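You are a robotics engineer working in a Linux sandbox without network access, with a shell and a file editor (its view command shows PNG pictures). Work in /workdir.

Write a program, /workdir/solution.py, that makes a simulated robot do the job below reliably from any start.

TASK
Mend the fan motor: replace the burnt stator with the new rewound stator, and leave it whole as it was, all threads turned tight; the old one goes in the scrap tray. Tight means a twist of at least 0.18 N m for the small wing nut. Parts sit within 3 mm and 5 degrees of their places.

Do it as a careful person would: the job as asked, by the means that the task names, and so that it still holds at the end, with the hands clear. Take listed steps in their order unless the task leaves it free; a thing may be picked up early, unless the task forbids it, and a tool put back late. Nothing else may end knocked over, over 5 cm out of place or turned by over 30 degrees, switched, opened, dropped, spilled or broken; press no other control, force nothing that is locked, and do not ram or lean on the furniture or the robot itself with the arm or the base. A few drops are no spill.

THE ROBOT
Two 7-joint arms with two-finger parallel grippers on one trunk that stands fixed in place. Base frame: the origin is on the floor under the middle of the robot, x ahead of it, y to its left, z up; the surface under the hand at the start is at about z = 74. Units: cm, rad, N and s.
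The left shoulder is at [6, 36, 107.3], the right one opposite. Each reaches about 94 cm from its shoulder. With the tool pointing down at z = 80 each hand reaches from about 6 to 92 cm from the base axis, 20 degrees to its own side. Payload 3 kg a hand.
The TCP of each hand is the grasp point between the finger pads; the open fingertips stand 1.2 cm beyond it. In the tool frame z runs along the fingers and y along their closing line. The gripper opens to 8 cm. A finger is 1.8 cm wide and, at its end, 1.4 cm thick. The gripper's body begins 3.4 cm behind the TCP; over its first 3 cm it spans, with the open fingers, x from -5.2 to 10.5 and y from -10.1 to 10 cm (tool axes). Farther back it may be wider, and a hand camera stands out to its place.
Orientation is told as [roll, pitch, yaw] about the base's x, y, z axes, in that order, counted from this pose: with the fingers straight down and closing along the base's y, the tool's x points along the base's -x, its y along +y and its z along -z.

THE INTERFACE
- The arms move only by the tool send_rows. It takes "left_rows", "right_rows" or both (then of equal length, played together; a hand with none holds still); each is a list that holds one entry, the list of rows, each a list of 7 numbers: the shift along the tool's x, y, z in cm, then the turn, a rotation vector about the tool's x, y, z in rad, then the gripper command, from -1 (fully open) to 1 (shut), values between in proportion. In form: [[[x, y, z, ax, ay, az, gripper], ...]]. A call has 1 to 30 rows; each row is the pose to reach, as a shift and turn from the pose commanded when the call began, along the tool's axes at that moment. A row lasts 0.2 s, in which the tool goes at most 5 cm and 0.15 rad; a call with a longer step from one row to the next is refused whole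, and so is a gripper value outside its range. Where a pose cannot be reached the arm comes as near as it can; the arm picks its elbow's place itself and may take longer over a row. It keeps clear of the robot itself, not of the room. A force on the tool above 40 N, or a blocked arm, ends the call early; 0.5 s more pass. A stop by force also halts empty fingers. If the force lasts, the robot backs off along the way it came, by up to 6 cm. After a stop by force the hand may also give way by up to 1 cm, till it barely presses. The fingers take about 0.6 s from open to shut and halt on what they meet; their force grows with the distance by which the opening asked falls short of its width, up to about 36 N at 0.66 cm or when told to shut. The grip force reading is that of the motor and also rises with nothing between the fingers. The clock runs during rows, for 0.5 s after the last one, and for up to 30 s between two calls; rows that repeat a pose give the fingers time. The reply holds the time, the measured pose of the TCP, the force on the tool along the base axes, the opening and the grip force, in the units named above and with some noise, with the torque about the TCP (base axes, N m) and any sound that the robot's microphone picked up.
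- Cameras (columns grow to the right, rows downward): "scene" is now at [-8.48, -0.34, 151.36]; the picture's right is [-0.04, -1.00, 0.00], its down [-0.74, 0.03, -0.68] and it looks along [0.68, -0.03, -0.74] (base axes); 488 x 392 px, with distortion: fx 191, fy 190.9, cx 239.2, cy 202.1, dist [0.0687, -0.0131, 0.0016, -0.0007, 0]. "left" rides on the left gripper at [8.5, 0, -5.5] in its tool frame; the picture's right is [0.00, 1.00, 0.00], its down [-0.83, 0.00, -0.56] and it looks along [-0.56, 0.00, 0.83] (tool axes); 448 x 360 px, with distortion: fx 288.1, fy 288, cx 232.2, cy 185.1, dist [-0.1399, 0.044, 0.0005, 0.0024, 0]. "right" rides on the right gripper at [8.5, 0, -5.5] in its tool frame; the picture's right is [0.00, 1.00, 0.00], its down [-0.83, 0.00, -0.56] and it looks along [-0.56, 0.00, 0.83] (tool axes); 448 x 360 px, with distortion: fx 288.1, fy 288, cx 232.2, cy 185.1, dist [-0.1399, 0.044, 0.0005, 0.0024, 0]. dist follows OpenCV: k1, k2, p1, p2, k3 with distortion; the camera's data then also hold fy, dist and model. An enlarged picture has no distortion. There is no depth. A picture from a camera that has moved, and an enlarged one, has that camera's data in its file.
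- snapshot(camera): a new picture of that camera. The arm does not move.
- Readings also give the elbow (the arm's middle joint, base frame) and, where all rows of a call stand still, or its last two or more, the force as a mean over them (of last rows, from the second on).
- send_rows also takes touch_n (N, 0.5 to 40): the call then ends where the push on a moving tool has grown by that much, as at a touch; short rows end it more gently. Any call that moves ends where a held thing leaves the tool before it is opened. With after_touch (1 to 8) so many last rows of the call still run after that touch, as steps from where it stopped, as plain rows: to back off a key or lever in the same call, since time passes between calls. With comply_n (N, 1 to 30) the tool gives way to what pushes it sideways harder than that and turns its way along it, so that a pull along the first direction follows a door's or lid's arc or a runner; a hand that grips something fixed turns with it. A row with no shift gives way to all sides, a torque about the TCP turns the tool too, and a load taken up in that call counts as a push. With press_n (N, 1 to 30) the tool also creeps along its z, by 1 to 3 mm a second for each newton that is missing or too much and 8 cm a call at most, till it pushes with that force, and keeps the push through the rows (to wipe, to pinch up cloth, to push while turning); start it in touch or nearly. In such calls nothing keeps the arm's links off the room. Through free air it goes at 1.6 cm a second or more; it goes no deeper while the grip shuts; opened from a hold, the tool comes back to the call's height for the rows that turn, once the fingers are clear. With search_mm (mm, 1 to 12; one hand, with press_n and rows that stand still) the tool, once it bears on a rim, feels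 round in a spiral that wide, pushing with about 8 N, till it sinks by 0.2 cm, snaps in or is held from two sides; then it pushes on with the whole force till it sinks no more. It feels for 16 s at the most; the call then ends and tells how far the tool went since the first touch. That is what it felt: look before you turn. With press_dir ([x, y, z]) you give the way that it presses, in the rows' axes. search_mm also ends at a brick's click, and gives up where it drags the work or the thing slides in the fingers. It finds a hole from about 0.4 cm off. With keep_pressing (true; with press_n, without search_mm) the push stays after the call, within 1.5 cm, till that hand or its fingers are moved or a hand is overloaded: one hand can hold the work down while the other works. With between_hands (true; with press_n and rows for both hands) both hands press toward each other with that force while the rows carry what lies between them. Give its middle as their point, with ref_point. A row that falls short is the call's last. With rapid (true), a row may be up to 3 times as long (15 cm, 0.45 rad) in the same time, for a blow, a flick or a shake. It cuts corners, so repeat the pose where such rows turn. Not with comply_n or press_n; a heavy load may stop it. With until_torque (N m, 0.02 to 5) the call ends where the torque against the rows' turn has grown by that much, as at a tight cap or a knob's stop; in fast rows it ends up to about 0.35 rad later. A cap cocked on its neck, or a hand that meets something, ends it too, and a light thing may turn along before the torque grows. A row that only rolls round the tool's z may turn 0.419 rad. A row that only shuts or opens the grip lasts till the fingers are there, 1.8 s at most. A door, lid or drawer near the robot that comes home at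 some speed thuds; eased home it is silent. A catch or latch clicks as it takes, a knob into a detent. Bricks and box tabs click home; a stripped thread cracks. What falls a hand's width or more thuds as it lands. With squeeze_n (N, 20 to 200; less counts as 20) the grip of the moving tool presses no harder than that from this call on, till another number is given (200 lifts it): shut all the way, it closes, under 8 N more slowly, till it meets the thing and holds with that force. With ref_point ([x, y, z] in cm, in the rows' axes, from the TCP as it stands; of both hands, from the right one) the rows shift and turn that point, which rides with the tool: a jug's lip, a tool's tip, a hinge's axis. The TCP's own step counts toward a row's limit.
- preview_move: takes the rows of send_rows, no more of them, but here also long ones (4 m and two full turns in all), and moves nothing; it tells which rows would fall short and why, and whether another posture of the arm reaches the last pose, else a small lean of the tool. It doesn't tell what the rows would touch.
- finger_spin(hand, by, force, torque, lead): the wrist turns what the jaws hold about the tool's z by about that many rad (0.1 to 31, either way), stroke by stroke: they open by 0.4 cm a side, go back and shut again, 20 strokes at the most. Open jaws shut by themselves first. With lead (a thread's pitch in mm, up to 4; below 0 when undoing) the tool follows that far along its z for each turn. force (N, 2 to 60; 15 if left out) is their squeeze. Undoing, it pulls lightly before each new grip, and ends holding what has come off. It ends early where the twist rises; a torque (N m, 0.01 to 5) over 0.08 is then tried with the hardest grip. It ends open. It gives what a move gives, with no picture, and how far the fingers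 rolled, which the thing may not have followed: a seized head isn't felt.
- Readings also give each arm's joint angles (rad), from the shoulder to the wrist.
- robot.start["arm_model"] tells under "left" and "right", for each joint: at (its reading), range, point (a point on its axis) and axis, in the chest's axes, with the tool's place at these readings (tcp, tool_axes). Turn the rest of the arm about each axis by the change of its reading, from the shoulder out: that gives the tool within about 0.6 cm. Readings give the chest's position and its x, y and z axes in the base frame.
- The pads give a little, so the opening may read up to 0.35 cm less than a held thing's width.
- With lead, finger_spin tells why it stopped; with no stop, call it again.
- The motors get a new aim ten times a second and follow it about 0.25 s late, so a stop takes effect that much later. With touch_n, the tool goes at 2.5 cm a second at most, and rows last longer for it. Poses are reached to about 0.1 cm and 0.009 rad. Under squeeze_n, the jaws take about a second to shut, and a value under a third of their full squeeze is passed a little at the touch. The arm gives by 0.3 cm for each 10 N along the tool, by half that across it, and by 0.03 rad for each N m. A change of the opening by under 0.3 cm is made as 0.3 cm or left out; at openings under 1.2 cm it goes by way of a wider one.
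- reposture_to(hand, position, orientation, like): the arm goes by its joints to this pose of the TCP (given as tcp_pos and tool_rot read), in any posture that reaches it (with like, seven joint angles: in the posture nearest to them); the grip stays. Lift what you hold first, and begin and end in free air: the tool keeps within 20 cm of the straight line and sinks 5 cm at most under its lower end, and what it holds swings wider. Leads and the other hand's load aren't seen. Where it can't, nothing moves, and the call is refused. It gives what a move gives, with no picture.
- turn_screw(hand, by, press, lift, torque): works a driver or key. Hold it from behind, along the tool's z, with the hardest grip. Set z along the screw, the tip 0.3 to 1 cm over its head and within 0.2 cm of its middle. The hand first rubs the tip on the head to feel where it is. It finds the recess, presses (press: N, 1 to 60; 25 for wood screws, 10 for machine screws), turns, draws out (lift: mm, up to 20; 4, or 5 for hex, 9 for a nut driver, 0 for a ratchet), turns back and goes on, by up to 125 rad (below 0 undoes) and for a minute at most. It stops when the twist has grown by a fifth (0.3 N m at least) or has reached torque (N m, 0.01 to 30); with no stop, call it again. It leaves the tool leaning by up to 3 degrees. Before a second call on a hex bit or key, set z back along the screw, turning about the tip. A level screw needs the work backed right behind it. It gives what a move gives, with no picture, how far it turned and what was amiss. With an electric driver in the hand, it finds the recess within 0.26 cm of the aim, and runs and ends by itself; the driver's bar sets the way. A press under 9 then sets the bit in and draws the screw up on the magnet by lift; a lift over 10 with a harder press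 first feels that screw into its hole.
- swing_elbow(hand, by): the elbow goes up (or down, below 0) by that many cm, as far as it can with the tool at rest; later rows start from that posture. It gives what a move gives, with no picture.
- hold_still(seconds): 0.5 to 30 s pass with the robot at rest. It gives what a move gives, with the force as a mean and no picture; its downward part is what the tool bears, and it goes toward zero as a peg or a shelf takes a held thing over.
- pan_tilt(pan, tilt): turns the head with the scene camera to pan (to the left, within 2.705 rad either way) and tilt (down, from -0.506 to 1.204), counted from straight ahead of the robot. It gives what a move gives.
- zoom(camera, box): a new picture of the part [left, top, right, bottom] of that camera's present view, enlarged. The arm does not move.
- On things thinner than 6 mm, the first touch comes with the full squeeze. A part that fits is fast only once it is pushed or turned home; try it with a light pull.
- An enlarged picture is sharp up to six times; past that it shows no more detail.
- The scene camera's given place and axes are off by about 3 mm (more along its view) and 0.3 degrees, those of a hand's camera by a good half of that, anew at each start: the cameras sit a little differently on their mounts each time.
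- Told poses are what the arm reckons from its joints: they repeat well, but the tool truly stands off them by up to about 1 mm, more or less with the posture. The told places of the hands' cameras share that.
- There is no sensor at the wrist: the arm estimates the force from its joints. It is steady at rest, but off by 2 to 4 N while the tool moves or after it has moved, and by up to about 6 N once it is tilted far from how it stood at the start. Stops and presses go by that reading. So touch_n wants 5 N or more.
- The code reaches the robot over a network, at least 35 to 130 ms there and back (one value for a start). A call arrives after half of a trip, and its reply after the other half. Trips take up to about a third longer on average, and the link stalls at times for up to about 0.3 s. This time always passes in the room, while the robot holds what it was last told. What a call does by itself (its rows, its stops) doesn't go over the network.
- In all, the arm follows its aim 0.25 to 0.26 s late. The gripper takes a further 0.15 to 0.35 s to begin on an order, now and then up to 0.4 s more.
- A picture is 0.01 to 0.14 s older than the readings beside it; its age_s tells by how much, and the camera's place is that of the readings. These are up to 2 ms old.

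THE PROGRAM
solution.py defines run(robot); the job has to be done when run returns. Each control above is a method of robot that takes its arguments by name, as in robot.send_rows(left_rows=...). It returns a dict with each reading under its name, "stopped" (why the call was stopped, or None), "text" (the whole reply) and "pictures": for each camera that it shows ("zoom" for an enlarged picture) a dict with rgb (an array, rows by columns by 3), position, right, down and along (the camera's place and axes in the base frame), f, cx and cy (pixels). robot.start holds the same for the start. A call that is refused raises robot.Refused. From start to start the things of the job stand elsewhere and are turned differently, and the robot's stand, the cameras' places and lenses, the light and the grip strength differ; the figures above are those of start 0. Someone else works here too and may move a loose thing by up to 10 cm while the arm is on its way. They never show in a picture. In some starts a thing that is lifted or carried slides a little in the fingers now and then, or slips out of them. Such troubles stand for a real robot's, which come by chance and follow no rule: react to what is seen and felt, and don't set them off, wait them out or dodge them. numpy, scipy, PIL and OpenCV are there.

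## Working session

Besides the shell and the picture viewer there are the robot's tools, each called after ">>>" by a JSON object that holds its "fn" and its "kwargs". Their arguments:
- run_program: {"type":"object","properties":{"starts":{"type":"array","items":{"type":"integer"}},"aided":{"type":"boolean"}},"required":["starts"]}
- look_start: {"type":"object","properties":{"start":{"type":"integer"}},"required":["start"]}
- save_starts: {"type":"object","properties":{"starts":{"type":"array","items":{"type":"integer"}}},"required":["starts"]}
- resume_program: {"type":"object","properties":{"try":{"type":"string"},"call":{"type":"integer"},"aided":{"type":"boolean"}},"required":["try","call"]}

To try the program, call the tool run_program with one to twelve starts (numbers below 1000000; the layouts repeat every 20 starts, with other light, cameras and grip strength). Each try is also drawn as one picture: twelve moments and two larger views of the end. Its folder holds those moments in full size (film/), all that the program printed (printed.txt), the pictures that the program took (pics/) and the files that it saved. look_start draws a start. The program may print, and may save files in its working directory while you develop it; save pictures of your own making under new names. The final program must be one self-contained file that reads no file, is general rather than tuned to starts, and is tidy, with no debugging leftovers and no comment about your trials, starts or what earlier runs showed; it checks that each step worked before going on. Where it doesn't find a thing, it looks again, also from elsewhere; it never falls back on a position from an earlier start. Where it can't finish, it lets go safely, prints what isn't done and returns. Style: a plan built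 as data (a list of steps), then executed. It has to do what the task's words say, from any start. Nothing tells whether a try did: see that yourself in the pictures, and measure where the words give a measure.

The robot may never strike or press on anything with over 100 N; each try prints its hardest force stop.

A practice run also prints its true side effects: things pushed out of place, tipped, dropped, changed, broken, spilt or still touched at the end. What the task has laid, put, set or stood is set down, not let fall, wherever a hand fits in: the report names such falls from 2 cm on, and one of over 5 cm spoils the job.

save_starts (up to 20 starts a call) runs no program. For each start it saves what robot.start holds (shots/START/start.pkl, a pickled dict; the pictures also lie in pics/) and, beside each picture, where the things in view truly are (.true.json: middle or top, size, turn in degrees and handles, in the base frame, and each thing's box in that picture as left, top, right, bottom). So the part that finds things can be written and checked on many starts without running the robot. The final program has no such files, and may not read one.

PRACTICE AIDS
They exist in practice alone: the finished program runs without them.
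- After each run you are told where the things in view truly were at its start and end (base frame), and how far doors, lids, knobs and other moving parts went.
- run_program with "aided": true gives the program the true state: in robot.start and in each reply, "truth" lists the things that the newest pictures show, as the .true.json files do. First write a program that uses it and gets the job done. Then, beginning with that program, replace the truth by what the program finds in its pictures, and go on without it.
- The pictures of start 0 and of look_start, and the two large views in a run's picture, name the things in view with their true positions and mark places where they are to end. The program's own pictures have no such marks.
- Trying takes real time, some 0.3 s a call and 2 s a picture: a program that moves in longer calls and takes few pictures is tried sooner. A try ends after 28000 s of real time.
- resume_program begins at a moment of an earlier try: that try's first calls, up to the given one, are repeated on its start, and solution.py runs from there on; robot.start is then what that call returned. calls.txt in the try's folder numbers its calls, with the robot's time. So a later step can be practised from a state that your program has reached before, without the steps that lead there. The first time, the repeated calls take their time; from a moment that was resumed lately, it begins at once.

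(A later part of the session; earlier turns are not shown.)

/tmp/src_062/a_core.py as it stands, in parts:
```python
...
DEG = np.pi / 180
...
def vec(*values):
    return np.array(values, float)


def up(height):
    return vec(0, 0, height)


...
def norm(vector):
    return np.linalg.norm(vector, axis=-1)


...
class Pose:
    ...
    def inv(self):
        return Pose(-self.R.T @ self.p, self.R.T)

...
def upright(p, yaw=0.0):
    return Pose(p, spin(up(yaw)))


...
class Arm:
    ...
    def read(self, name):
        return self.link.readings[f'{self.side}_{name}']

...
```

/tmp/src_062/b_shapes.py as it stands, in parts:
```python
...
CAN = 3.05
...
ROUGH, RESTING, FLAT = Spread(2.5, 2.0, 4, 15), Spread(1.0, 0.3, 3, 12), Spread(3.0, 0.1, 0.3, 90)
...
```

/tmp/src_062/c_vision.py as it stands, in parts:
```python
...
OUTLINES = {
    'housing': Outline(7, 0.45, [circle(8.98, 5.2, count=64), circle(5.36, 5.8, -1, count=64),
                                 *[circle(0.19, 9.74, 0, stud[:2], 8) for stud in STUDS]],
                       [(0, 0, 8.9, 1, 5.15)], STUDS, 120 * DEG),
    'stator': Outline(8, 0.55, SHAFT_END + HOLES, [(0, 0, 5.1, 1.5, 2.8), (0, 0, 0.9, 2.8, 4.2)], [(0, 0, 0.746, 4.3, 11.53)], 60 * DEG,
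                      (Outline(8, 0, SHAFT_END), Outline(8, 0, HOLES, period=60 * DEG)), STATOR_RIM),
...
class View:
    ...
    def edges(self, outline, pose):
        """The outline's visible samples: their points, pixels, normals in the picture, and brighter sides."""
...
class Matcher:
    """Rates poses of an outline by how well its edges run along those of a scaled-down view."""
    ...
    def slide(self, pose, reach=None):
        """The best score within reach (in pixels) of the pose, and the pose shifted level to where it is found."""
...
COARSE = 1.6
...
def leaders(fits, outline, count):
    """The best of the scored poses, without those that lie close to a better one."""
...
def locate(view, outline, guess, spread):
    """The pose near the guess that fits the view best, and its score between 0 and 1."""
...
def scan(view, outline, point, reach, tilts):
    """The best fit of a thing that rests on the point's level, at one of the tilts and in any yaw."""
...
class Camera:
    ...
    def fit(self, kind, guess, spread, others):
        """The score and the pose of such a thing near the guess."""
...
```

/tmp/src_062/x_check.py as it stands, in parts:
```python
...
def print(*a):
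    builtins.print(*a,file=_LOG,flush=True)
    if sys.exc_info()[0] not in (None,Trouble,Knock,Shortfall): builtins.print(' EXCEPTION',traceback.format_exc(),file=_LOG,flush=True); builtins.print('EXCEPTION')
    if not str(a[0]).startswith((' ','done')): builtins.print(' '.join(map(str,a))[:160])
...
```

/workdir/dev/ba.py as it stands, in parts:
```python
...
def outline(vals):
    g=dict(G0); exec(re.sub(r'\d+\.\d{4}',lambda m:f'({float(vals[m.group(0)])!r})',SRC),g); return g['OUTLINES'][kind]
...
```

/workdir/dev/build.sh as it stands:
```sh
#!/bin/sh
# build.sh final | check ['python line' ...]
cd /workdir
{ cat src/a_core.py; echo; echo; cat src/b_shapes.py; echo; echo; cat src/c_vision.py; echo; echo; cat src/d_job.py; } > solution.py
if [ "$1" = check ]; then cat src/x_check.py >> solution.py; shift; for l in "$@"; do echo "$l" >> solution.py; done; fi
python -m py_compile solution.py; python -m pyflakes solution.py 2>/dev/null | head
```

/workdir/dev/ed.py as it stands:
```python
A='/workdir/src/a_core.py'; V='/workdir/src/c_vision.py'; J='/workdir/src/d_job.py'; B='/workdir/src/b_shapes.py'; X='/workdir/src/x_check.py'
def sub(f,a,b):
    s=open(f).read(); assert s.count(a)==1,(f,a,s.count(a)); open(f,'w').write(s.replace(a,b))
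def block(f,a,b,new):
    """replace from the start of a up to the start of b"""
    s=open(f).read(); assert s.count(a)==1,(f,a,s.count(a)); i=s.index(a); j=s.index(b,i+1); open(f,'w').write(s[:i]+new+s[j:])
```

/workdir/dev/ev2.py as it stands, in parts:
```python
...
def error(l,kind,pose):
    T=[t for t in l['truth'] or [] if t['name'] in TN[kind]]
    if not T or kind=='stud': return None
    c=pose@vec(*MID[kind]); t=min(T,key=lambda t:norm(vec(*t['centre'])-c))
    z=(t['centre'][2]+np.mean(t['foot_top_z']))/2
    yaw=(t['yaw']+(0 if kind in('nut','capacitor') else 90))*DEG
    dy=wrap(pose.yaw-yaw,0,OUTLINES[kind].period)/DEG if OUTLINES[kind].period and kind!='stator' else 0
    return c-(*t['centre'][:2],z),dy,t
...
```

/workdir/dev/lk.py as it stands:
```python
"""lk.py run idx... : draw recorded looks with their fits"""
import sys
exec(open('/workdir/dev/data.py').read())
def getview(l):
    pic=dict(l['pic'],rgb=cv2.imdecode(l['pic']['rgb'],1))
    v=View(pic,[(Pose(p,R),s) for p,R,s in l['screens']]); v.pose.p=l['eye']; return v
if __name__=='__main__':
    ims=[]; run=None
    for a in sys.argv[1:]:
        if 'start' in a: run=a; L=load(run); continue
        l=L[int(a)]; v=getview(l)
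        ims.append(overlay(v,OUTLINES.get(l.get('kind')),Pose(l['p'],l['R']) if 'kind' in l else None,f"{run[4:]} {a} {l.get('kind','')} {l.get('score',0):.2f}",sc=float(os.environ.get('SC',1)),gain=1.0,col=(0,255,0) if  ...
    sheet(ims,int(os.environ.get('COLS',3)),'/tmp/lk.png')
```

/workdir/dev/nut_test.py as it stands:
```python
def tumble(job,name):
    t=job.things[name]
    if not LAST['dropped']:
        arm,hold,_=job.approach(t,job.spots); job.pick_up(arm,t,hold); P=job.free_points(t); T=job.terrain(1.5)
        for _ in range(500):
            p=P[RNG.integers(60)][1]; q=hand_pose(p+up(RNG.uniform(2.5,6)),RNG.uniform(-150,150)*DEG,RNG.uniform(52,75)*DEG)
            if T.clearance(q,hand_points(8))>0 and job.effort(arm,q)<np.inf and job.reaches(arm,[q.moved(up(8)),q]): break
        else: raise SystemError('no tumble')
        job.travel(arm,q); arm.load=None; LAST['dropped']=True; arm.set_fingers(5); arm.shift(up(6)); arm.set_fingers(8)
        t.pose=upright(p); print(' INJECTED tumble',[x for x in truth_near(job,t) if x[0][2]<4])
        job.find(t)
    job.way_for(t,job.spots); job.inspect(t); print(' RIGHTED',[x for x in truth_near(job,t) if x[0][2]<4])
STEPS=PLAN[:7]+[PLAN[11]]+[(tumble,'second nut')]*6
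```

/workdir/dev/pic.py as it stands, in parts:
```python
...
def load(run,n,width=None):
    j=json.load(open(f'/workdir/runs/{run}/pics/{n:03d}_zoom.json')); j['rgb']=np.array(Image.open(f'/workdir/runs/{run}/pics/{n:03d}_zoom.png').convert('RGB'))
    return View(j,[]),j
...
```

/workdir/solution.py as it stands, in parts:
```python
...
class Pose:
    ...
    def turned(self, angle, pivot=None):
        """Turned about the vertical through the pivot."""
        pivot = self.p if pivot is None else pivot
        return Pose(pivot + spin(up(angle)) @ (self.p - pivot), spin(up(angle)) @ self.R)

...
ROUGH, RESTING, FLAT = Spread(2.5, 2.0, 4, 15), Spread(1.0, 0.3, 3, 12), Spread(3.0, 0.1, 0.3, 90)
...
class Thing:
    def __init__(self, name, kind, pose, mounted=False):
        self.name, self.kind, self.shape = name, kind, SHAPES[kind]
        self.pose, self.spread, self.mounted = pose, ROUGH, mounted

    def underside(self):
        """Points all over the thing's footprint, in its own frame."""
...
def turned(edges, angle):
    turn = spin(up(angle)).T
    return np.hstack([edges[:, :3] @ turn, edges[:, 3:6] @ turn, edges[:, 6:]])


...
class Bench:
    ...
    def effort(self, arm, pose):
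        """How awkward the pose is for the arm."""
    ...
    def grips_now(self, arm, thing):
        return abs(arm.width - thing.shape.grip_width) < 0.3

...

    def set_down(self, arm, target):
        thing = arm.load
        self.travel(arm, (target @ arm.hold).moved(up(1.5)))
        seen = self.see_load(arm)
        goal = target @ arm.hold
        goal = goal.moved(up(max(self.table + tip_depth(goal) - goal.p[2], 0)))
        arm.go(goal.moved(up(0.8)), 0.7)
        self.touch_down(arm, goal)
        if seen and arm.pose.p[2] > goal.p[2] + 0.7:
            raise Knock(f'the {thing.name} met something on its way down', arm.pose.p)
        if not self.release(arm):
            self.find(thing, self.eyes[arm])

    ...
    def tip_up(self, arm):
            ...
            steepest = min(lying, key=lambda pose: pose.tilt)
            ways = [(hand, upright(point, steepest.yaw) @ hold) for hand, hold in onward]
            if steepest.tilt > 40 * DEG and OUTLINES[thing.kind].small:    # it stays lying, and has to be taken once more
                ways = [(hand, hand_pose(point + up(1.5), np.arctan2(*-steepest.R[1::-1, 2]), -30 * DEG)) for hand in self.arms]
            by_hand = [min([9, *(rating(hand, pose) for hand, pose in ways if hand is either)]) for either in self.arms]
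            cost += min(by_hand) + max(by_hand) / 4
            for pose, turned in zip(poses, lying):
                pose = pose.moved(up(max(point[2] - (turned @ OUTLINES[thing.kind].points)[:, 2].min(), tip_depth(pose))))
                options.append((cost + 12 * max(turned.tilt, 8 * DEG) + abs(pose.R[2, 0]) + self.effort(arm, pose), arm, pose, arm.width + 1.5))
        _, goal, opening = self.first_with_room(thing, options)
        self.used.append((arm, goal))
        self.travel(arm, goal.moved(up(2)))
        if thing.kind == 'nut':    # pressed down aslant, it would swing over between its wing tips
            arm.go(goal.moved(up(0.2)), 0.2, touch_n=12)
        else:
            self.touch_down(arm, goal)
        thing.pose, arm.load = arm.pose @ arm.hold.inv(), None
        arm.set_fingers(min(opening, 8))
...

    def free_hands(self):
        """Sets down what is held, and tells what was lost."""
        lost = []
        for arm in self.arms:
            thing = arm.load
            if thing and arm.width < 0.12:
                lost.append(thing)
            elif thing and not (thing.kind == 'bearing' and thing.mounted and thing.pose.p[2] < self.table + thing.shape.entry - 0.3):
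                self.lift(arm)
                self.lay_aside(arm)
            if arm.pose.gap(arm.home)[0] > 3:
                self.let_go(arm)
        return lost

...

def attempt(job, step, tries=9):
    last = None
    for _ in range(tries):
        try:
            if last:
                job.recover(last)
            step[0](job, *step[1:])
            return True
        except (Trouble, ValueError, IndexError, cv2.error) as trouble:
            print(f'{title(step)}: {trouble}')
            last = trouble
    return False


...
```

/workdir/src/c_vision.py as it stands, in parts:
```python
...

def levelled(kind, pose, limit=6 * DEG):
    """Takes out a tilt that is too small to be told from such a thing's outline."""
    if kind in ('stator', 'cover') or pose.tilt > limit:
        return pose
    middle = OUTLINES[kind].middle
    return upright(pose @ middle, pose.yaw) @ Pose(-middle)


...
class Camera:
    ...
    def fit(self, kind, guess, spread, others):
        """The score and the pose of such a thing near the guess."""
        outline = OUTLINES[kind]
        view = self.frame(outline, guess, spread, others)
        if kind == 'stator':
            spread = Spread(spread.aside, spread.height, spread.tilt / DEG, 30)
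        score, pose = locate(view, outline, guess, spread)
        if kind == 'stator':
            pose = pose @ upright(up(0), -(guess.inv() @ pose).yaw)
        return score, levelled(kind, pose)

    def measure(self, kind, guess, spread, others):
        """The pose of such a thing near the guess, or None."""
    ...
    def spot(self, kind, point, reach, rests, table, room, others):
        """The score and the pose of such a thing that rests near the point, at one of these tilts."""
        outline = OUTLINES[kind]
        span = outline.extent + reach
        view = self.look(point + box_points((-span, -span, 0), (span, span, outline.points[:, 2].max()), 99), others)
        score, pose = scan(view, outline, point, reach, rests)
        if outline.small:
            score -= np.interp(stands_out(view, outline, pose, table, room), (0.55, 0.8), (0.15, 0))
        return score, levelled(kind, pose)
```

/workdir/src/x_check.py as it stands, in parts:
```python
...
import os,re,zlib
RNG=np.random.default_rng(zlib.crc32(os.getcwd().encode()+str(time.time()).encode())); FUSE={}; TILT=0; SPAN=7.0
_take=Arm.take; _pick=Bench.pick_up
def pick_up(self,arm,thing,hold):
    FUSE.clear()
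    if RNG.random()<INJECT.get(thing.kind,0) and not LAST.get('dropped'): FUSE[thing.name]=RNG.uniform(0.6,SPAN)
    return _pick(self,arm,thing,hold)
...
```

```bash
cd /workdir; cat > /tmp/e2.py <<'EOF'
exec(open('/workdir/dev/ed.py').read())
sub(V,'''def levelled(kind, pose, limit''','''def with_clip(view, outline, score, pose):
    """A capacitor's can fits however it is turned, and best with the clip hidden behind it. Takes the turn in which most edges fit."""
    def proof(fit):
        return (fit[0] - 0.3) * len(view.edges(outline, fit[1])[0])

    if score < outline.least or pose.tilt > 40 * DEG:
        return score, pose
    matcher = Matcher(view, outline, pose.p, 0, COARSE)
    fits = [matcher.slide(pose @ upright(vec(CAN, 0, 0), turn) @ Pose((-CAN, 0, 0)), 1) for turn in np.arange(15, 346, 5) * DEG]
    rivals = [locate(view, outline, rival, RESTING) for rival in leaders([(proof(fit), fit[1]) for fit in fits], outline, 2)]
    rival = max(rivals, key=proof)
    return rival if proof(rival) > 1.1 * proof((score, pose)) else (score, pose)


def levelled(kind, pose, limit''')
sub(V,'''            pose = pose @ upright(up(0), -(guess.inv() @ pose).yaw)
''','''            pose = pose @ upright(up(0), -(guess.inv() @ pose).yaw)
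        if kind == 'capacitor':
            score, pose = with_clip(view, outline, score, pose)
''')
sub(V,'''        score, pose = scan(view, outline, point, reach, rests)
''','''        score, pose = scan(view, outline, point, reach, rests)
        if kind == 'capacitor':
            score, pose = with_clip(view, outline, score, pose)
''')
EOF
python /tmp/e2.py; cat > /tmp/t5.py <<'EOF'
exec(open('/workdir/dev/ev2.py').read().split("\nif __name__")[0])
rows=pickle.load(open('/tmp/cap_looks.pkl','rb')); O=OUTLINES['capacitor']
out=[]; n=0; T=0; part=int(sys.argv[1])
for l in rows[part::2]:
    p=Pose(l['p'],l['R'])
    if l['score']<0.46 or p.tilt>40*DEG: continue
    e=error(l,'capacitor',p)
    if not e: continue
    v=getview(l); s=Matcher(v,O,p.p,0).slide(p,0)[0] if l['tag']=='spot' else l['score']
    t0=time.process_time(); s2,q=with_clip(v,O,s,p); T+=time.process_time()-t0; n+=1; e2=error(l,'capacitor',q)
    if q is not p or norm(e[0])>0.8: out.append(f"{l['run'][:3]}_{l['run'][9:]} {l['k']} {l['tag'][:4]} {s:.2f}>{s2:.2f} e={norm(e[0]):.2f}>{norm(e2[0]):.2f} y{e[1]:.0f}>{e2[1]:.0f}")
print(n,T/n,len(out)); print(' | '.join(out[:70]))
EOF
(python /tmp/t5.py 0 > /tmp/o0.txt & python /tmp/t5.py 1 > /tmp/o1.txt; wait); cat /tmp/o0.txt /tmp/o1.txt
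```

```text
416 0.6095478590624995 80
036_61 27 meas 0.47>0.47 e=1.76>1.76 y-5>-5 | 036_63 15 meas 0.74>0.81 e=0.21>0.07 y-9>1 | 036_65 30 meas 0.47>0.70 e=1.45>0.13 y-59>1 | 036_68 24 meas 0.77>0.82 e=0.03>0.05 y0>0 | 036_70 36 meas 0.73>0.85 e=0.07>0.05 y1>1 | 038_52 18 meas 0.60>0.60 e=3.05>3.05 y-128>-128 | 038_52 20 meas 0.48>0.48 e=1.69>1.69 y-61>-61 | 038_56 20 meas 0.50>0.76 e=0.44>0.31 y-16>-0 | 038_57 23 meas 0.63>0.75 e=0.45>0.23 y-12>0 | 038_57 25 meas 0.62>0.78 e=0.31>0.27 y13>-0 | 038_59 17 meas 0.57>0.57 e=2.84>2.84 y-117>-117 | 038_81 21 meas 0.48>0.72 e=0.43>0.43 y-15>0 | 039_60 238 spot 0.80>0.83 e=1.48>0.06 y68>-0 | 039_60 240 meas 0.84>0.87 e=1.93>0.17 y91>-1 | 039_60 242 meas 0.75>0.80 e=1.94>0.13 y92>1 | 039_60 245 meas 0.49>0.82 e=2.36>0.15 y113>-1 | 039_60 247 meas 0.47>0.83 e=2.36>0.12 y114>-0 | 039_60 255 meas 0.48>0.84 e=2.48>0.18 y121>0 | 039_60 257 meas 0.51>0.84 e=2.41>0.16 y117>1 | 039_60 259 meas 0.53>0.85 e=2.45>0.18 y115>1 | 039_60 261 meas 0.53>0.84 e=2.39>0.19 y114>1 | 039_60 263 meas 0.46>0.87 e=2.14>0.12 y100>1 | 039_61 22 meas 0.56>0.72 e=0.35>0.20 y10>-1 | 039_62 42 meas 0.55>0.55 e=1.22>1.22 y-2>-2 | 039_63 22 meas 0.64>0.76 e=0.38>0.34 y-13>0 | 039_63 24 meas 0.61>0.80 e=0.34>0.09 y13>1 | 039_65 25 meas 0.61>0.79 e=0.40>0.34 y-13>0 | 039_65 27 meas 0.49>0.49 e=0.95>0.95 y30>30 | 039_66 20 meas 0.49>0.78 e=0.46>0.29 y-16>0 | 039_66 22 meas 0.46>0.74 e=0.18>0.24 y12>-0 | 039_67 103 spot 0.74>0.74 e=1.37>1.37 y2>2 | 041_60 19 meas 0.62>0.76 e=0.37>0.26 y-16>0 | 041_60 21 meas 0.55>0.77 e=0.46>0.14 y17>1 | 041_61 17 meas 0.49>0.55 e=3.13>3.24 y-133>-143 | 041_62 25 meas 0.46>0.81 e=0.70>0.23 y-28>-1 | 041_62 27 meas 0.54>0.78 e=0.38>0.08 y15>-0 | 041_64 22 meas 0.50>0.68 e=0.55>0.46 y-15>0 | 041_65 28 meas 0.48>0.48 e=1.54>1.54 y54>54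 | 041_66 22 meas 0.61>0.76 e=0.52>0.33 y-16>-0 | 041_66 24 meas 0.63>0.80 e=0.23>0.14 y12>1 | 050_60 19 meas 0.65>0.75 e=0.30>0.24 y-13>0 | 050_60 23 meas 0.49>0.49 e=2.58>2.58 y101>101 | 050_61 22 meas 0.51>0.72 e=0.45>0.21 y15>-0 | 051_60 18 meas 0.65>0.75 e=0.33>0.25 y-14>0 | 051_60 20 meas 0.49>0.78 e=0.46>0.15 y17>-1 | 051_62 24 meas 0.70>0.72 e=0.34>0.50 y-0>-0 | 051_63 22 meas 0.64>0.77 e=0.39>0.31 y-14>0 | 051_63 24 meas 0.62>0.80 e=0.29>0.13 y12>1 | 051_65 25 meas 0.63>0.81 e=0.44>0.33 y-15>0 | 051_65 27 meas 0.50>0.50 e=1.38>1.38 y48>48 | 051_67 25 meas 0.51>0.63 e=0.23>0.36 y11>-0 | 052_61 17 meas 0.52>0.54 e=3.21>3.11 y-136>-128 | 054_106 20 meas 0.58>0.75 e=0.44>0.35 y-13>0 | 055_106 20 meas 0.56>0.72 e=0.60>0.30 y-22>-0 | 055_63 22 meas 0.62>0.76 e=0.50>0.30 y-22>0 | 055_63 24 meas 0.50>0.80 e=0.47>0.12 y19>1 | 055_68 17 meas 0.52>0.56 e=3.10>3.05 y-129>-126 | 055_68 19 meas 0.49>0.49 e=1.64>1.64 y-59>-59 | 055_75 21 meas 0.49>0.49 e=3.40>3.40 y173>173 | 056_106 20 meas 0.57>0.74 e=0.42>0.31 y-12>-0 | 056_68 20 meas 0.49>0.77 e=0.41>0.28 y-16>0 | 056_75 21 meas 0.48>0.48 e=3.43>3.43 y171>171 | 060_112 23 meas 0.63>0.79 e=0.53>0.36 y-18>0 | 060_113 24 meas 0.47>0.47 e=1.53>1.53 y53>53 | 060_117 21 meas 0.59>0.74 e=0.53>0.19 y-21>0 | 060_117 23 meas 0.60>0.77 e=0.37>0.14 y15>1 | 061_124 22 meas 0.53>0.76 e=0.42>0.43 y-15>-0 | 061_124 24 meas 0.52>0.74 e=0.45>0.37 y15>-0 | 061_125 22 meas 0.58>0.69 e=0.50>0.29 y-20>0 | 061_125 24 meas 0.59>0.79 e=0.45>0.20 y16>1
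413 0.6025869205544794 74
036_60 26 meas 0.52>0.52 e=1.53>1.53 y0>0 | 036_61 28 meas 0.54>0.60 e=1.20>0.87 y-2>-2 | 036_65 18 meas 0.58>0.82 e=1.05>0.12 y-44>1 | 036_67 16 meas 0.61>0.69 e=0.16>0.16 y-0>-0 | 036_70 15 meas 0.70>0.75 e=0.14>0.18 y-0>-0 | 038_52 17 meas 0.58>0.58 e=3.13>3.13 y-136>-136 | 038_52 19 meas 0.53>0.53 e=2.66>2.66 y-103>-103 | 038_52 21 meas 0.47>0.78 e=0.45>0.26 y-15>0 | 038_52 23 meas 0.47>0.77 e=0.17>0.24 y12>0 | 038_53 22 meas 0.64>0.80 e=0.49>0.38 y-12>-0 | 038_54 25 meas 0.64>0.75 e=0.52>0.37 y-13>0 | 038_55 24 meas 0.64>0.79 e=0.53>0.37 y-18>-0 | 038_56 21 meas 0.68>0.71 e=0.24>0.28 y-0>-0 | 038_58 20 meas 0.60>0.76 e=0.61>0.39 y-21>0 | 038_58 22 meas 0.57>0.79 e=0.28>0.04 y15>1 | 038_59 20 meas 0.49>0.76 e=0.42>0.28 y-16>-0 | 038_80 18 meas 0.58>0.74 e=0.45>0.29 y-18>-0 | 038_80 20 meas 0.54>0.72 e=0.47>0.23 y18>0 | 038_82 21 meas 0.73>0.78 e=0.22>0.26 y-0>-0 | 038_83 24 meas 0.56>0.72 e=0.42>0.30 y-13>0 | 038_83 26 meas 0.51>0.73 e=0.36>0.28 y17>0 | 039_60 19 meas 0.65>0.76 e=0.28>0.21 y-11>0 | 039_60 21 meas 0.59>0.79 e=0.35>0.16 y13>-1 | 039_60 239 meas 0.83>0.85 e=1.72>0.17 y79>-1 | 039_60 241 meas 0.84>0.89 e=1.91>0.18 y91>-1 | 039_60 244 spot 0.81>0.85 e=2.10>0.12 y102>0 | 039_60 246 meas 0.52>0.86 e=2.28>0.16 y106>-0 | 039_60 254 meas 0.49>0.87 e=2.26>0.18 y106>1 | 039_60 256 meas 0.52>0.87 e=2.60>0.20 y131>1 | 039_60 258 meas 0.52>0.86 e=2.56>0.16 y131>1 | 039_60 260 meas 0.49>0.87 e=2.55>0.19 y129>1 | 039_60 262 meas 0.49>0.86 e=2.30>0.19 y107>1 | 039_60 266 meas 0.47>0.64 e=1.68>2.54 y99>-71 | 039_61 39 meas 0.73>0.80 e=0.33>0.20 y1>1 | 039_62 24 meas 0.49>0.76 e=0.37>0.12 y16>-0 | 039_62 238 meas 0.63>0.63 e=0.82>0.82 y-0>-0 | 039_64 22 meas 0.51>0.69 e=0.57>0.44 y-15>0 | 039_64 24 meas 0.51>0.73 e=0.29>0.37 y17>0 | 039_65 28 meas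 0.52>0.52 e=1.50>1.50 y53>53 | 039_66 118 spot 0.61>0.61 e=1.98>1.98 y-95>-95 | 039_66 159 spot 0.45>0.45 e=2.46>2.46 y-42>-42 | 039_66 174 spot 0.43>0.43 e=1.23>1.23 y-31>-31 | 039_66 178 spot 0.48>0.50 e=1.31>1.35 y-40>-40 | 041_61 16 meas 0.53>0.53 e=3.20>3.20 y-140>-140 | 041_62 26 meas 0.69>0.73 e=0.33>0.48 y0>-0 | 041_63 22 meas 0.63>0.77 e=0.40>0.35 y-12>0 | 041_63 24 meas 0.62>0.80 e=0.33>0.12 y12>-1 | 041_65 25 meas 0.61>0.79 e=0.43>0.36 y-14>0 | 051_62 23 meas 0.48>0.77 e=0.46>0.43 y-15>-0 | 051_62 25 meas 0.53>0.80 e=0.36>0.14 y15>-1 | 051_64 22 meas 0.48>0.74 e=0.51>0.35 y-15>0 | 051_65 28 meas 0.51>0.51 e=1.53>1.53 y54>54 | 051_66 23 meas 0.60>0.76 e=0.50>0.30 y-18>0 | 052_60 19 meas 0.64>0.71 e=0.35>0.23 y-14>0 | 052_60 21 meas 0.57>0.77 e=0.39>0.14 y15>-1 | 052_61 16 meas 0.50>0.50 e=3.24>3.24 y-140>-140 | 052_61 22 meas 0.47>0.47 e=1.42>1.42 y51>51 | 052_62 23 meas 0.47>0.78 e=0.50>0.42 y-17>-0 | 052_62 25 meas 0.52>0.79 e=0.37>0.14 y16>-1 | 052_66 22 meas 0.61>0.74 e=0.38>0.34 y-13>0 | 054_107 26 meas 0.53>0.73 e=0.34>0.18 y16>0 | 055_106 23 meas 0.49>0.49 e=1.64>1.64 y55>55 | 055_75 28 meas 0.46>0.70 e=0.43>0.30 y15>-0 | 056_63 22 meas 0.63>0.77 e=0.51>0.29 y-21>0 | 056_63 24 meas 0.58>0.79 e=0.39>0.13 y16>1 | 056_68 17 meas 0.53>0.53 e=3.10>3.10 y-129>-129 | 056_68 19 meas 0.50>0.50 e=1.64>1.64 y-59>-59 | 060_112 26 meas 0.48>0.48 e=1.55>1.55 y52>52 | 060_113 21 meas 0.66>0.79 e=0.41>0.37 y-14>0 | 060_123 23 meas 0.74>0.75 e=0.51>0.64 y0>-0
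```

```bash
cd /workdir; cat > /tmp/e3.py <<'EOF'
exec(open('/workdir/dev/ed.py').read())
sub(B,"""        self.pose, self.spread, self.mounted = pose, ROUGH, mounted
""","""        self.pose, self.spread, self.mounted = pose, ROUGH, mounted
        self.baulked = False    # whether it has just met something on its way down to the mat
""")
sub(J,"""    def set_down(self, arm, target):
        thing = arm.load
""","""    def set_down(self, arm, target):
        \"\"\"A load that touches too early at two spots in a row hangs lower than it seems, and is let go as it bears.\"\"\"
        thing = arm.load
""")
sub(J,"""        if seen and arm.pose.p[2] > goal.p[2] + 0.7:
""","""        thing.baulked = seen and arm.pose.p[2] > goal.p[2] + 0.7 and not thing.baulked
        if thing.baulked:
""")
sub(J,"""                options.append((cost + 12 * max(turned.tilt, 8 * DEG) + abs(pose.R[2, 0]) + self.effort(arm, pose), arm, pose, arm.width + 1.5))
""","""                aslant = 12 * max(turned.tilt, 8 * DEG) + 8 * (turned.tilt > 22 * DEG)
                options.append((cost + aslant + abs(pose.R[2, 0]) + self.effort(arm, pose), arm, pose, arm.width + 1.5))
""")
sub(J,"""    def free_hands(self):
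""","""    def has_lost(self, arm, thing):
        \"\"\"Whether the fingers are empty, or may have shut on the shaft in place of a thing that sits round it.\"\"\"
        return arm.width < 0.12 or thing.mounted and thing.kind in ('cover', 'ring', 'bearing') and not self.grips_now(arm, thing)

    def free_hands(self):
""")
sub(J,"if thing and arm.width < 0.12:","if thing and self.has_lost(arm, thing):")
sub(J,"def attempt(job, step, tries=9):","def attempt(job, step, tries=14):")
sub(X,"FUSE={}; TILT=0; SPAN=7.0","FUSE={}; TILT=0; SPAN=7.0; LOW=0.6")
sub(X,"RNG.uniform(0.6,SPAN)","RNG.uniform(LOW,SPAN)")
EOF
python /tmp/e3.py
sed -e '/^STEPS/d' -e 's/RNG.uniform(2.5,6)/RNG.uniform(4.5,8)/' -e 's/job.way_for(t,job.spots); job.inspect(t); print.*//' -e 's/P\[RNG.integers(60)\]/P[RNG.integers(len(P))]/' dev/nut_test.py > dev/cap_test.py
echo "STEPS=PLAN[:6]+[(tumble,'capacitor'),(Job.fit,'capacitor'),(Job.take_off,'capacitor')]*3+PLAN[6:14]" >> dev/cap_test.py
dev/build.sh check "LIMIT=2500" "INJECT={'cover':1,'ring':1}; LOW=0; SPAN=0.39"; cat dev/cap_test.py >> solution.py; python -m py_compile solution.py; tail -5 solution.py | cut -c1-200
```

```text
        job.travel(arm,q); arm.load=None; LAST['dropped']=True; arm.set_fingers(5); arm.shift(up(6)); arm.set_fingers(8)
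        t.pose=upright(p); print(' INJECTED tumble',[x for x in truth_near(job,t) if x[0][2]<4])
        job.find(t)
    
STEPS=PLAN[:6]+[(tumble,'capacitor'),(Job.fit,'capacitor'),(Job.take_off,'capacitor')]*3+PLAN[6:14]
```

>>> {"fn": "run_program", "kwargs": {"starts": [136,142,60,63,66,67,69,71], "aided": true}}

```text
start 136: the program ran to its end; ended at 2635 s after 498 calls; force stops 0; side effects: none; picture: runs/063_start136/film.png
truly, at the start (base frame, cm): rewound stator middle [57.5, 21.5, 79.8], turned 178.0 degrees; top cover middle [44.4, 5.0, 81.7], turned -90.0 degrees; clip-on capacitor middle [42.6, 3.5, 86.8], turned -120.0 degrees; small wing nut middle [51.5, 5.0, 83.4], turned -90.0 degrees; small wing nut middle [39.5, 11.9, 83.4], turned -90.0 degrees; small wing nut middle [39.5, -1.9, 83.4], turned -90.0 degrees; burnt stator middle [43.5, 5.0, 82.8], turned -90.0 degrees; scrap top [48.5, -27.0, 74.4], turned -90.0 degrees; stator rest block middle [48.5, 35.0, 75.3], turned -90.0 degrees; motor housing middle [43.5, 5.0, 80.0], turned -90.0 degrees; scrap tray middle [48.5, -27.0, 75.5], turned -90.0 degrees; motor leaflet middle [75.6, 11.6, 87.3], turned -86.0 degrees
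truly, at the end (base frame, cm): rewound stator middle [57.5, 21.5, 79.8], turned 178.0 degrees; top cover middle [44.4, 5.0, 81.7], turned -90.0 degrees; clip-on capacitor middle [35.1, 33.4, 76.8], turned -28.0 degrees; small wing nut middle [51.5, 5.0, 83.4], turned -90.0 degrees; small wing nut middle [39.5, 11.9, 83.4], turned -90.0 degrees; small wing nut middle [39.5, -1.9, 83.4], turned -90.0 degrees; burnt stator middle [43.5, 5.0, 82.8], turned -90.0 degrees; scrap top [48.5, -27.0, 74.4], turned -90.0 degrees; scrap tray middle [48.5, -27.0, 75.5], turned -90.0 degrees; stator rest block middle [48.5, 35.0, 75.3], turned -90.0 degrees
tumble capacitor: the capacitor is not to be seen
EXCEPTION
ABORT n call
    if (LAST['clock'] or 0)>LIMIT: raise SystemError('clock')
                                   ^^^^^^^^^^^^^^^^^^^^^^^^^^
SystemError: clock

EXCEPTION

start 142: the program ran to its end; ended at 2626 s after 530 calls; force stops 0; side effects: none; picture: runs/063_start142/film.png
truly, at the start (base frame, cm): rewound stator middle [46.8, 30.9, 81.7], turned -105.0 degrees; top cover middle [54.5, 5.0, 81.7], turned -90.0 degrees; clip-on capacitor middle [52.6, 3.5, 86.8], turned -120.0 degrees; small wing nut middle [61.5, 5.0, 83.4], turned -90.0 degrees; small wing nut middle [49.5, -1.9, 83.4], turned -90.0 degrees; burnt stator middle [53.5, 5.0, 82.8], turned -90.0 degrees; scrap top [58.5, -27.0, 74.4], turned -90.0 degrees; stator rest block middle [46.8, 30.9, 75.3], turned -105.0 degrees; scrap tray middle [58.5, -27.0, 75.5], turned -90.0 degrees; motor housing middle [53.5, 5.0, 80.0], turned -90.0 degrees; motor leaflet middle [82.8, 8.6, 87.3], turned -95.0 degrees
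truly, at the end (base frame, cm): rewound stator middle [46.8, 30.9, 81.7], turned -105.0 degrees; top cover middle [54.5, 5.0, 81.7], turned -90.0 degrees; clip-on capacitor middle [55.4, 50.9, 76.8], turned -38.0 degrees; burnt stator middle [53.5, 5.0, 82.8], turned -90.0 degrees; scrap top [58.5, -27.0, 74.4], turned -90.0 degrees; stator rest block middle [46.8, 30.9, 75.3], turned -105.0 degrees; scrap tray middle [58.5, -27.0, 75.5], turned -90.0 degrees; white spirit bottle middle [70.0, 85.0, 100.1], turned -90.0 degrees
tumble capacitor: the capacitor is not to be seen
fit capacitor: the capacitor is not to be seen
EXCEPTION
ABORT n call
    if (LAST['clock'] or 0)>LIMIT: raise SystemError('clock')
                                   ^^^^^^^^^^^^^^^^^^^^^^^^^^
SystemError: clock

EXCEPTION

start 60: the program ran to its end; ended at 2592 s after 619 calls; force stops 0; side effects: none; picture: runs/063_start60/film.png
truly, at the start (base frame, cm): rewound stator middle [66.0, 24.3, 81.7], turned -101.0 degrees; top cover middle [49.4, -5.0, 81.7], turned -90.0 degrees; clip-on capacitor middle [47.6, -6.5, 86.8], turned -120.0 degrees; small wing nut middle [56.5, -5.0, 83.4], turned -90.0 degrees; small wing nut middle [44.5, 1.9, 83.4], turned -90.0 degrees; small wing nut middle [44.5, -11.9, 83.4], turned -90.0 degrees; burnt stator middle [48.5, -5.0, 82.8], turned -90.0 degrees; scrap top [53.5, -37.0, 74.4], turned -90.0 degrees; stator rest block middle [66.0, 24.3, 75.3], turned -101.0 degrees; scrap tray middle [53.5, -37.0, 75.5], turned -90.0 degrees; motor housing middle [48.5, -5.0, 80.0], turned -90.0 degrees; motor leaflet middle [75.1, -11.3, 87.3], turned -85.0 degrees
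truly, at the end (base frame, cm): rewound stator middle [66.0, 24.3, 81.7], turned -101.0 degrees; top cover middle [49.4, -5.0, 81.7], turned -90.0 degrees; clip-on capacitor middle [47.4, 20.0, 76.8], turned 7.0 degrees; small wing nut middle [56.5, -5.0, 83.4], turned -90.0 degrees; small wing nut middle [44.5, 1.9, 83.4], turned -90.0 degrees; small wing nut middle [44.5, -11.9, 83.4], turned -90.0 degrees; burnt stator middle [48.5, -5.0, 82.8], turned -90.0 degrees; scrap top [53.5, -37.0, 74.4], turned -90.0 degrees; stator rest block middle [66.0, 24.3, 75.3], turned -101.0 degrees; motor housing middle [48.5, -5.0, 80.0], turned -90.0 degrees; scrap tray middle [53.5, -37.0, 75.5], turned -90.0 degrees; motor leaflet middle [75.1, -11.3, 87.3], turned -85.0 degrees
tumble capacitor: the capacitor is not to be seen
fit capacitor: the capacitor is not to be seen
tumble capacitor: the capacitor slipped in the fingers
EXCEPTION
ABORT n call
    if (LAST['clock'] or 0)>LIMIT: raise SystemError('clock')
                                   ^^^^^^^^^^^^^^^^^^^^^^^^^^
SystemError: clock

EXCEPTION

start 63: the program ran to its end; ended at 1086 s after 723 calls; force stops 0; side effects: none; picture: runs/063_start63/film.png
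truly, at the start (base frame, cm): rewound stator middle [61.0, 21.8, 81.7], turned -83.0 degrees; top cover middle [59.4, -5.0, 81.7], turned -90.0 degrees; clip-on capacitor middle [57.6, -6.5, 86.8], turned -120.0 degrees; small wing nut middle [66.5, -5.0, 83.4], turned -90.0 degrees; small wing nut middle [54.5, 1.9, 83.4], turned -90.0 degrees; small wing nut middle [54.5, -11.9, 83.4], turned -90.0 degrees; burnt stator middle [58.5, -5.0, 82.8], turned -90.0 degrees; scrap top [63.5, -37.0, 74.4], turned -90.0 degrees; stator rest block middle [61.0, 21.8, 75.3], turned -83.0 degrees; motor housing middle [58.5, -5.0, 80.0], turned -90.0 degrees; scrap tray middle [63.5, -37.0, 75.5], turned -90.0 degrees
truly, at the end (base frame, cm): rewound stator middle [61.0, 21.8, 81.7], turned -83.0 degrees; upper bearing middle [58.4, -5.0, 81.7], turned -90.0 degrees; thrust ring middle [57.6, 36.9, 74.3], turned -88.0 degrees; top cover middle [81.0, 34.2, 76.5], turned -90.0 degrees; clip-on capacitor middle [46.4, 10.2, 76.6], turned -88.0 degrees; small wing nut middle [71.6, -19.2, 74.9], turned 86.0 degrees; small wing nut middle [49.2, 34.3, 74.9], turned -159.0 degrees; small wing nut middle [49.2, -24.7, 74.9], turned 111.0 degrees; burnt stator middle [58.4, -5.0, 82.8], turned -90.0 degrees; scrap top [63.5, -37.0, 74.4], turned -90.0 degrees; stator rest block middle [61.0, 21.8, 75.3], turned -83.0 degrees; scrap tray middle [63.5, -37.0, 75.5], turned -90.0 degrees; motor housing middle [58.4, -5.0, 80.0], turned -90.0 degrees
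take off cover: the cover slipped in the fingers
take off thrust ring: the thrust ring slipped in the fingers

start 66: the program ran to its end; ended at 2542 s after 614 calls; force stops 0; side effects: none; picture: runs/063_start66/film.png
truly, at the start (base frame, cm): rewound stator middle [45.7, 20.1, 79.8], turned 13.0 degrees; top cover middle [54.4, 0.0, 81.7], turned -90.0 degrees; clip-on capacitor middle [52.6, -1.5, 86.8], turned -120.0 degrees; small wing nut middle [61.5, 0.0, 83.4], turned -90.0 degrees; small wing nut middle [49.5, -6.9, 83.4], turned -90.0 degrees; burnt stator middle [53.5, 0.0, 82.8], turned -90.0 degrees; scrap top [58.5, -32.0, 74.4], turned -90.0 degrees; stator rest block middle [58.5, 30.0, 75.3], turned -90.0 degrees; scrap tray middle [58.5, -32.0, 75.5], turned -90.0 degrees; motor leaflet middle [79.9, 1.8, 87.3], turned -86.0 degrees; motor housing middle [53.5, 0.0, 80.0], turned -90.0 degrees
truly, at the end (base frame, cm): rewound stator middle [45.7, 20.1, 79.8], turned 13.0 degrees; top cover middle [54.4, 0.0, 81.7], turned -90.0 degrees; clip-on capacitor middle [43.1, 52.9, 76.8], turned -14.0 degrees; burnt stator middle [53.5, 0.0, 82.8], turned -90.0 degrees; scrap top [58.5, -32.0, 74.4], turned -90.0 degrees; stator rest block middle [58.5, 30.0, 75.3], turned -90.0 degrees; scrap tray middle [58.5, -32.0, 75.5], turned -90.0 degrees; white spirit bottle middle [70.0, 80.0, 100.1], turned -90.0 degrees
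tumble capacitor: the capacitor is not to be seen
fit capacitor: the capacitor is not to be seen
fit capacitor: the capacitor is not to be seen
fit capacitor: the capacitor is not to be seen
fit capacitor: the capacitor is not to be seen
fit capacitor: the capacitor is not to be seen
EXCEPTION
ABORT n call
    if (LAST['clock'] or 0)>LIMIT: raise SystemError('clock')
                                   ^^^^^^^^^^^^^^^^^^^^^^^^^^
SystemError: clock

EXCEPTION

start 67: the program ran to its end; ended at 2560 s after 745 calls; force stops 0; side effects: none; picture: runs/063_start67/film.png
truly, at the start (base frame, cm): rewound stator middle [57.3, 24.8, 81.7], turned -98.0 degrees; top cover middle [64.4, 5.0, 81.7], turned -90.0 degrees; clip-on capacitor middle [62.6, 3.5, 86.8], turned -120.0 degrees; small wing nut middle [71.5, 5.0, 83.4], turned -90.0 degrees; small wing nut middle [59.5, 11.9, 83.4], turned -90.0 degrees; small wing nut middle [59.5, -1.9, 83.4], turned -90.0 degrees; burnt stator middle [63.5, 5.0, 82.8], turned -90.0 degrees; scrap top [68.5, -27.0, 74.4], turned -90.0 degrees; stator rest block middle [57.3, 24.8, 75.3], turned -98.0 degrees; motor housing middle [63.5, 5.0, 80.0], turned -90.0 degrees; scrap tray middle [68.5, -27.0, 75.5], turned -90.0 degrees
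truly, at the end (base frame, cm): rewound stator middle [57.3, 24.8, 81.7], turned -98.0 degrees; top cover middle [64.4, 5.0, 81.7], turned -90.0 degrees; clip-on capacitor middle [73.8, 27.9, 76.8], turned -17.0 degrees; small wing nut middle [71.5, 5.0, 83.4], turned -90.0 degrees; small wing nut middle [59.5, 11.9, 83.4], turned -90.0 degrees; small wing nut middle [59.5, -1.9, 83.4], turned -90.0 degrees; burnt stator middle [63.5, 5.0, 82.8], turned -90.0 degrees; scrap top [68.5, -27.0, 74.4], turned -90.0 degrees; stator rest block middle [57.3, 24.8, 75.3], turned -98.0 degrees; white spirit bottle middle [80.0, 85.0, 100.1], turned -90.0 degrees; scrap tray middle [68.5, -27.0, 75.5], turned -90.0 degrees
fit capacitor: the capacitor slipped in the fingers
fit capacitor: the capacitor slipped in the fingers
fit capacitor: the capacitor is not to be seen
EXCEPTION
ABORT n call
    if (LAST['clock'] or 0)>LIMIT: raise SystemError('clock')
                                   ^^^^^^^^^^^^^^^^^^^^^^^^^^
SystemError: clock

EXCEPTION

start 69: the program ran to its end; ended at 2596 s after 646 calls; force stops 0; side effects: none; picture: runs/063_start69/film.png
truly, at the start (base frame, cm): rewound stator middle [58.0, 33.1, 81.7], turned -95.0 degrees; top cover middle [59.4, 10.0, 81.7], turned -90.0 degrees; clip-on capacitor middle [57.6, 8.5, 86.8], turned -120.0 degrees; small wing nut middle [66.5, 10.0, 83.4], turned -90.0 degrees; small wing nut middle [54.5, 16.9, 83.4], turned -90.0 degrees; small wing nut middle [54.5, 3.1, 83.4], turned -90.0 degrees; burnt stator middle [58.5, 10.0, 82.8], turned -90.0 degrees; scrap top [63.5, -22.0, 74.4], turned -90.0 degrees; stator rest block middle [58.0, 33.1, 75.3], turned -95.0 degrees; motor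 housing middle [58.5, 10.0, 80.0], turned -90.0 degrees; scrap tray middle [63.5, -22.0, 75.5], turned -90.0 degrees
truly, at the end (base frame, cm): rewound stator middle [58.0, 33.1, 81.7], turned -95.0 degrees; top cover middle [59.5, 10.0, 81.7], turned -90.0 degrees; clip-on capacitor middle [60.9, -10.7, 76.8], turned 170.0 degrees; small wing nut middle [54.5, 16.9, 83.4], turned -90.0 degrees; small wing nut middle [54.5, 3.1, 83.4], turned -90.0 degrees; burnt stator middle [58.5, 10.0, 82.8], turned -90.0 degrees; scrap top [63.5, -22.0, 74.4], turned -90.0 degrees; scrap tray middle [63.5, -22.0, 75.5], turned -90.0 degrees; motor housing middle [58.5, 10.0, 80.0], turned -90.0 degrees; motor leaflet middle [88.1, 22.7, 87.3], turned -76.0 degrees; stator rest block middle [58.0, 33.1, 75.3], turned -95.0 degrees
fit capacitor: the capacitor slipped in the fingers
take off capacitor: the capacitor slipped in the fingers
EXCEPTION
ABORT n call
    if (LAST['clock'] or 0)>LIMIT: raise SystemError('clock')
                                   ^^^^^^^^^^^^^^^^^^^^^^^^^^
SystemError: clock

EXCEPTION

start 71: the program ran to its end; ended at 2504 s after 523 calls; force stops 0; side effects: none; picture: runs/063_start71/film.png
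truly, at the start (base frame, cm): rewound stator middle [69.9, 22.0, 79.8], turned -94.0 degrees; top cover middle [64.5, 5.0, 81.7], turned -90.0 degrees; clip-on capacitor middle [62.6, 3.5, 86.8], turned -120.0 degrees; small wing nut middle [71.5, 5.0, 83.4], turned -90.0 degrees; small wing nut middle [59.5, 11.9, 83.4], turned -90.0 degrees; small wing nut middle [59.5, -1.9, 83.4], turned -90.0 degrees; burnt stator middle [63.5, 5.0, 82.8], turned -90.0 degrees; scrap top [68.5, -27.0, 74.4], turned -90.0 degrees; stator rest block middle [68.5, 35.0, 75.3], turned -90.0 degrees; motor housing middle [63.5, 5.0, 80.0], turned -90.0 degrees; motor leaflet middle [91.4, 10.0, 87.3], turned -80.0 degrees; scrap tray middle [68.5, -27.0, 75.5], turned -90.0 degrees
truly, at the end (base frame, cm): rewound stator middle [69.9, 22.0, 79.8], turned -94.0 degrees; top cover middle [64.5, 5.0, 81.7], turned -90.0 degrees; clip-on capacitor middle [52.3, 27.2, 76.6], turned -101.0 degrees; small wing nut middle [71.5, 5.0, 83.4], turned -90.0 degrees; small wing nut middle [59.5, 11.9, 83.4], turned -90.0 degrees; burnt stator middle [63.5, 5.0, 82.8], turned -90.0 degrees; scrap top [68.5, -27.0, 74.4], turned -90.0 degrees; stator rest block middle [68.5, 35.0, 75.3], turned -90.0 degrees; motor housing middle [63.5, 5.0, 80.0], turned -90.0 degrees; motor leaflet middle [91.4, 10.0, 87.3], turned -80.0 degrees; scrap tray middle [68.5, -27.0, 75.5], turned -90.0 degrees
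EXCEPTION
ABORT n call
    if (LAST['clock'] or 0)>LIMIT: raise SystemError('clock')
                                   ^^^^^^^^^^^^^^^^^^^^^^^^^^
SystemError: clock

EXCEPTION
```

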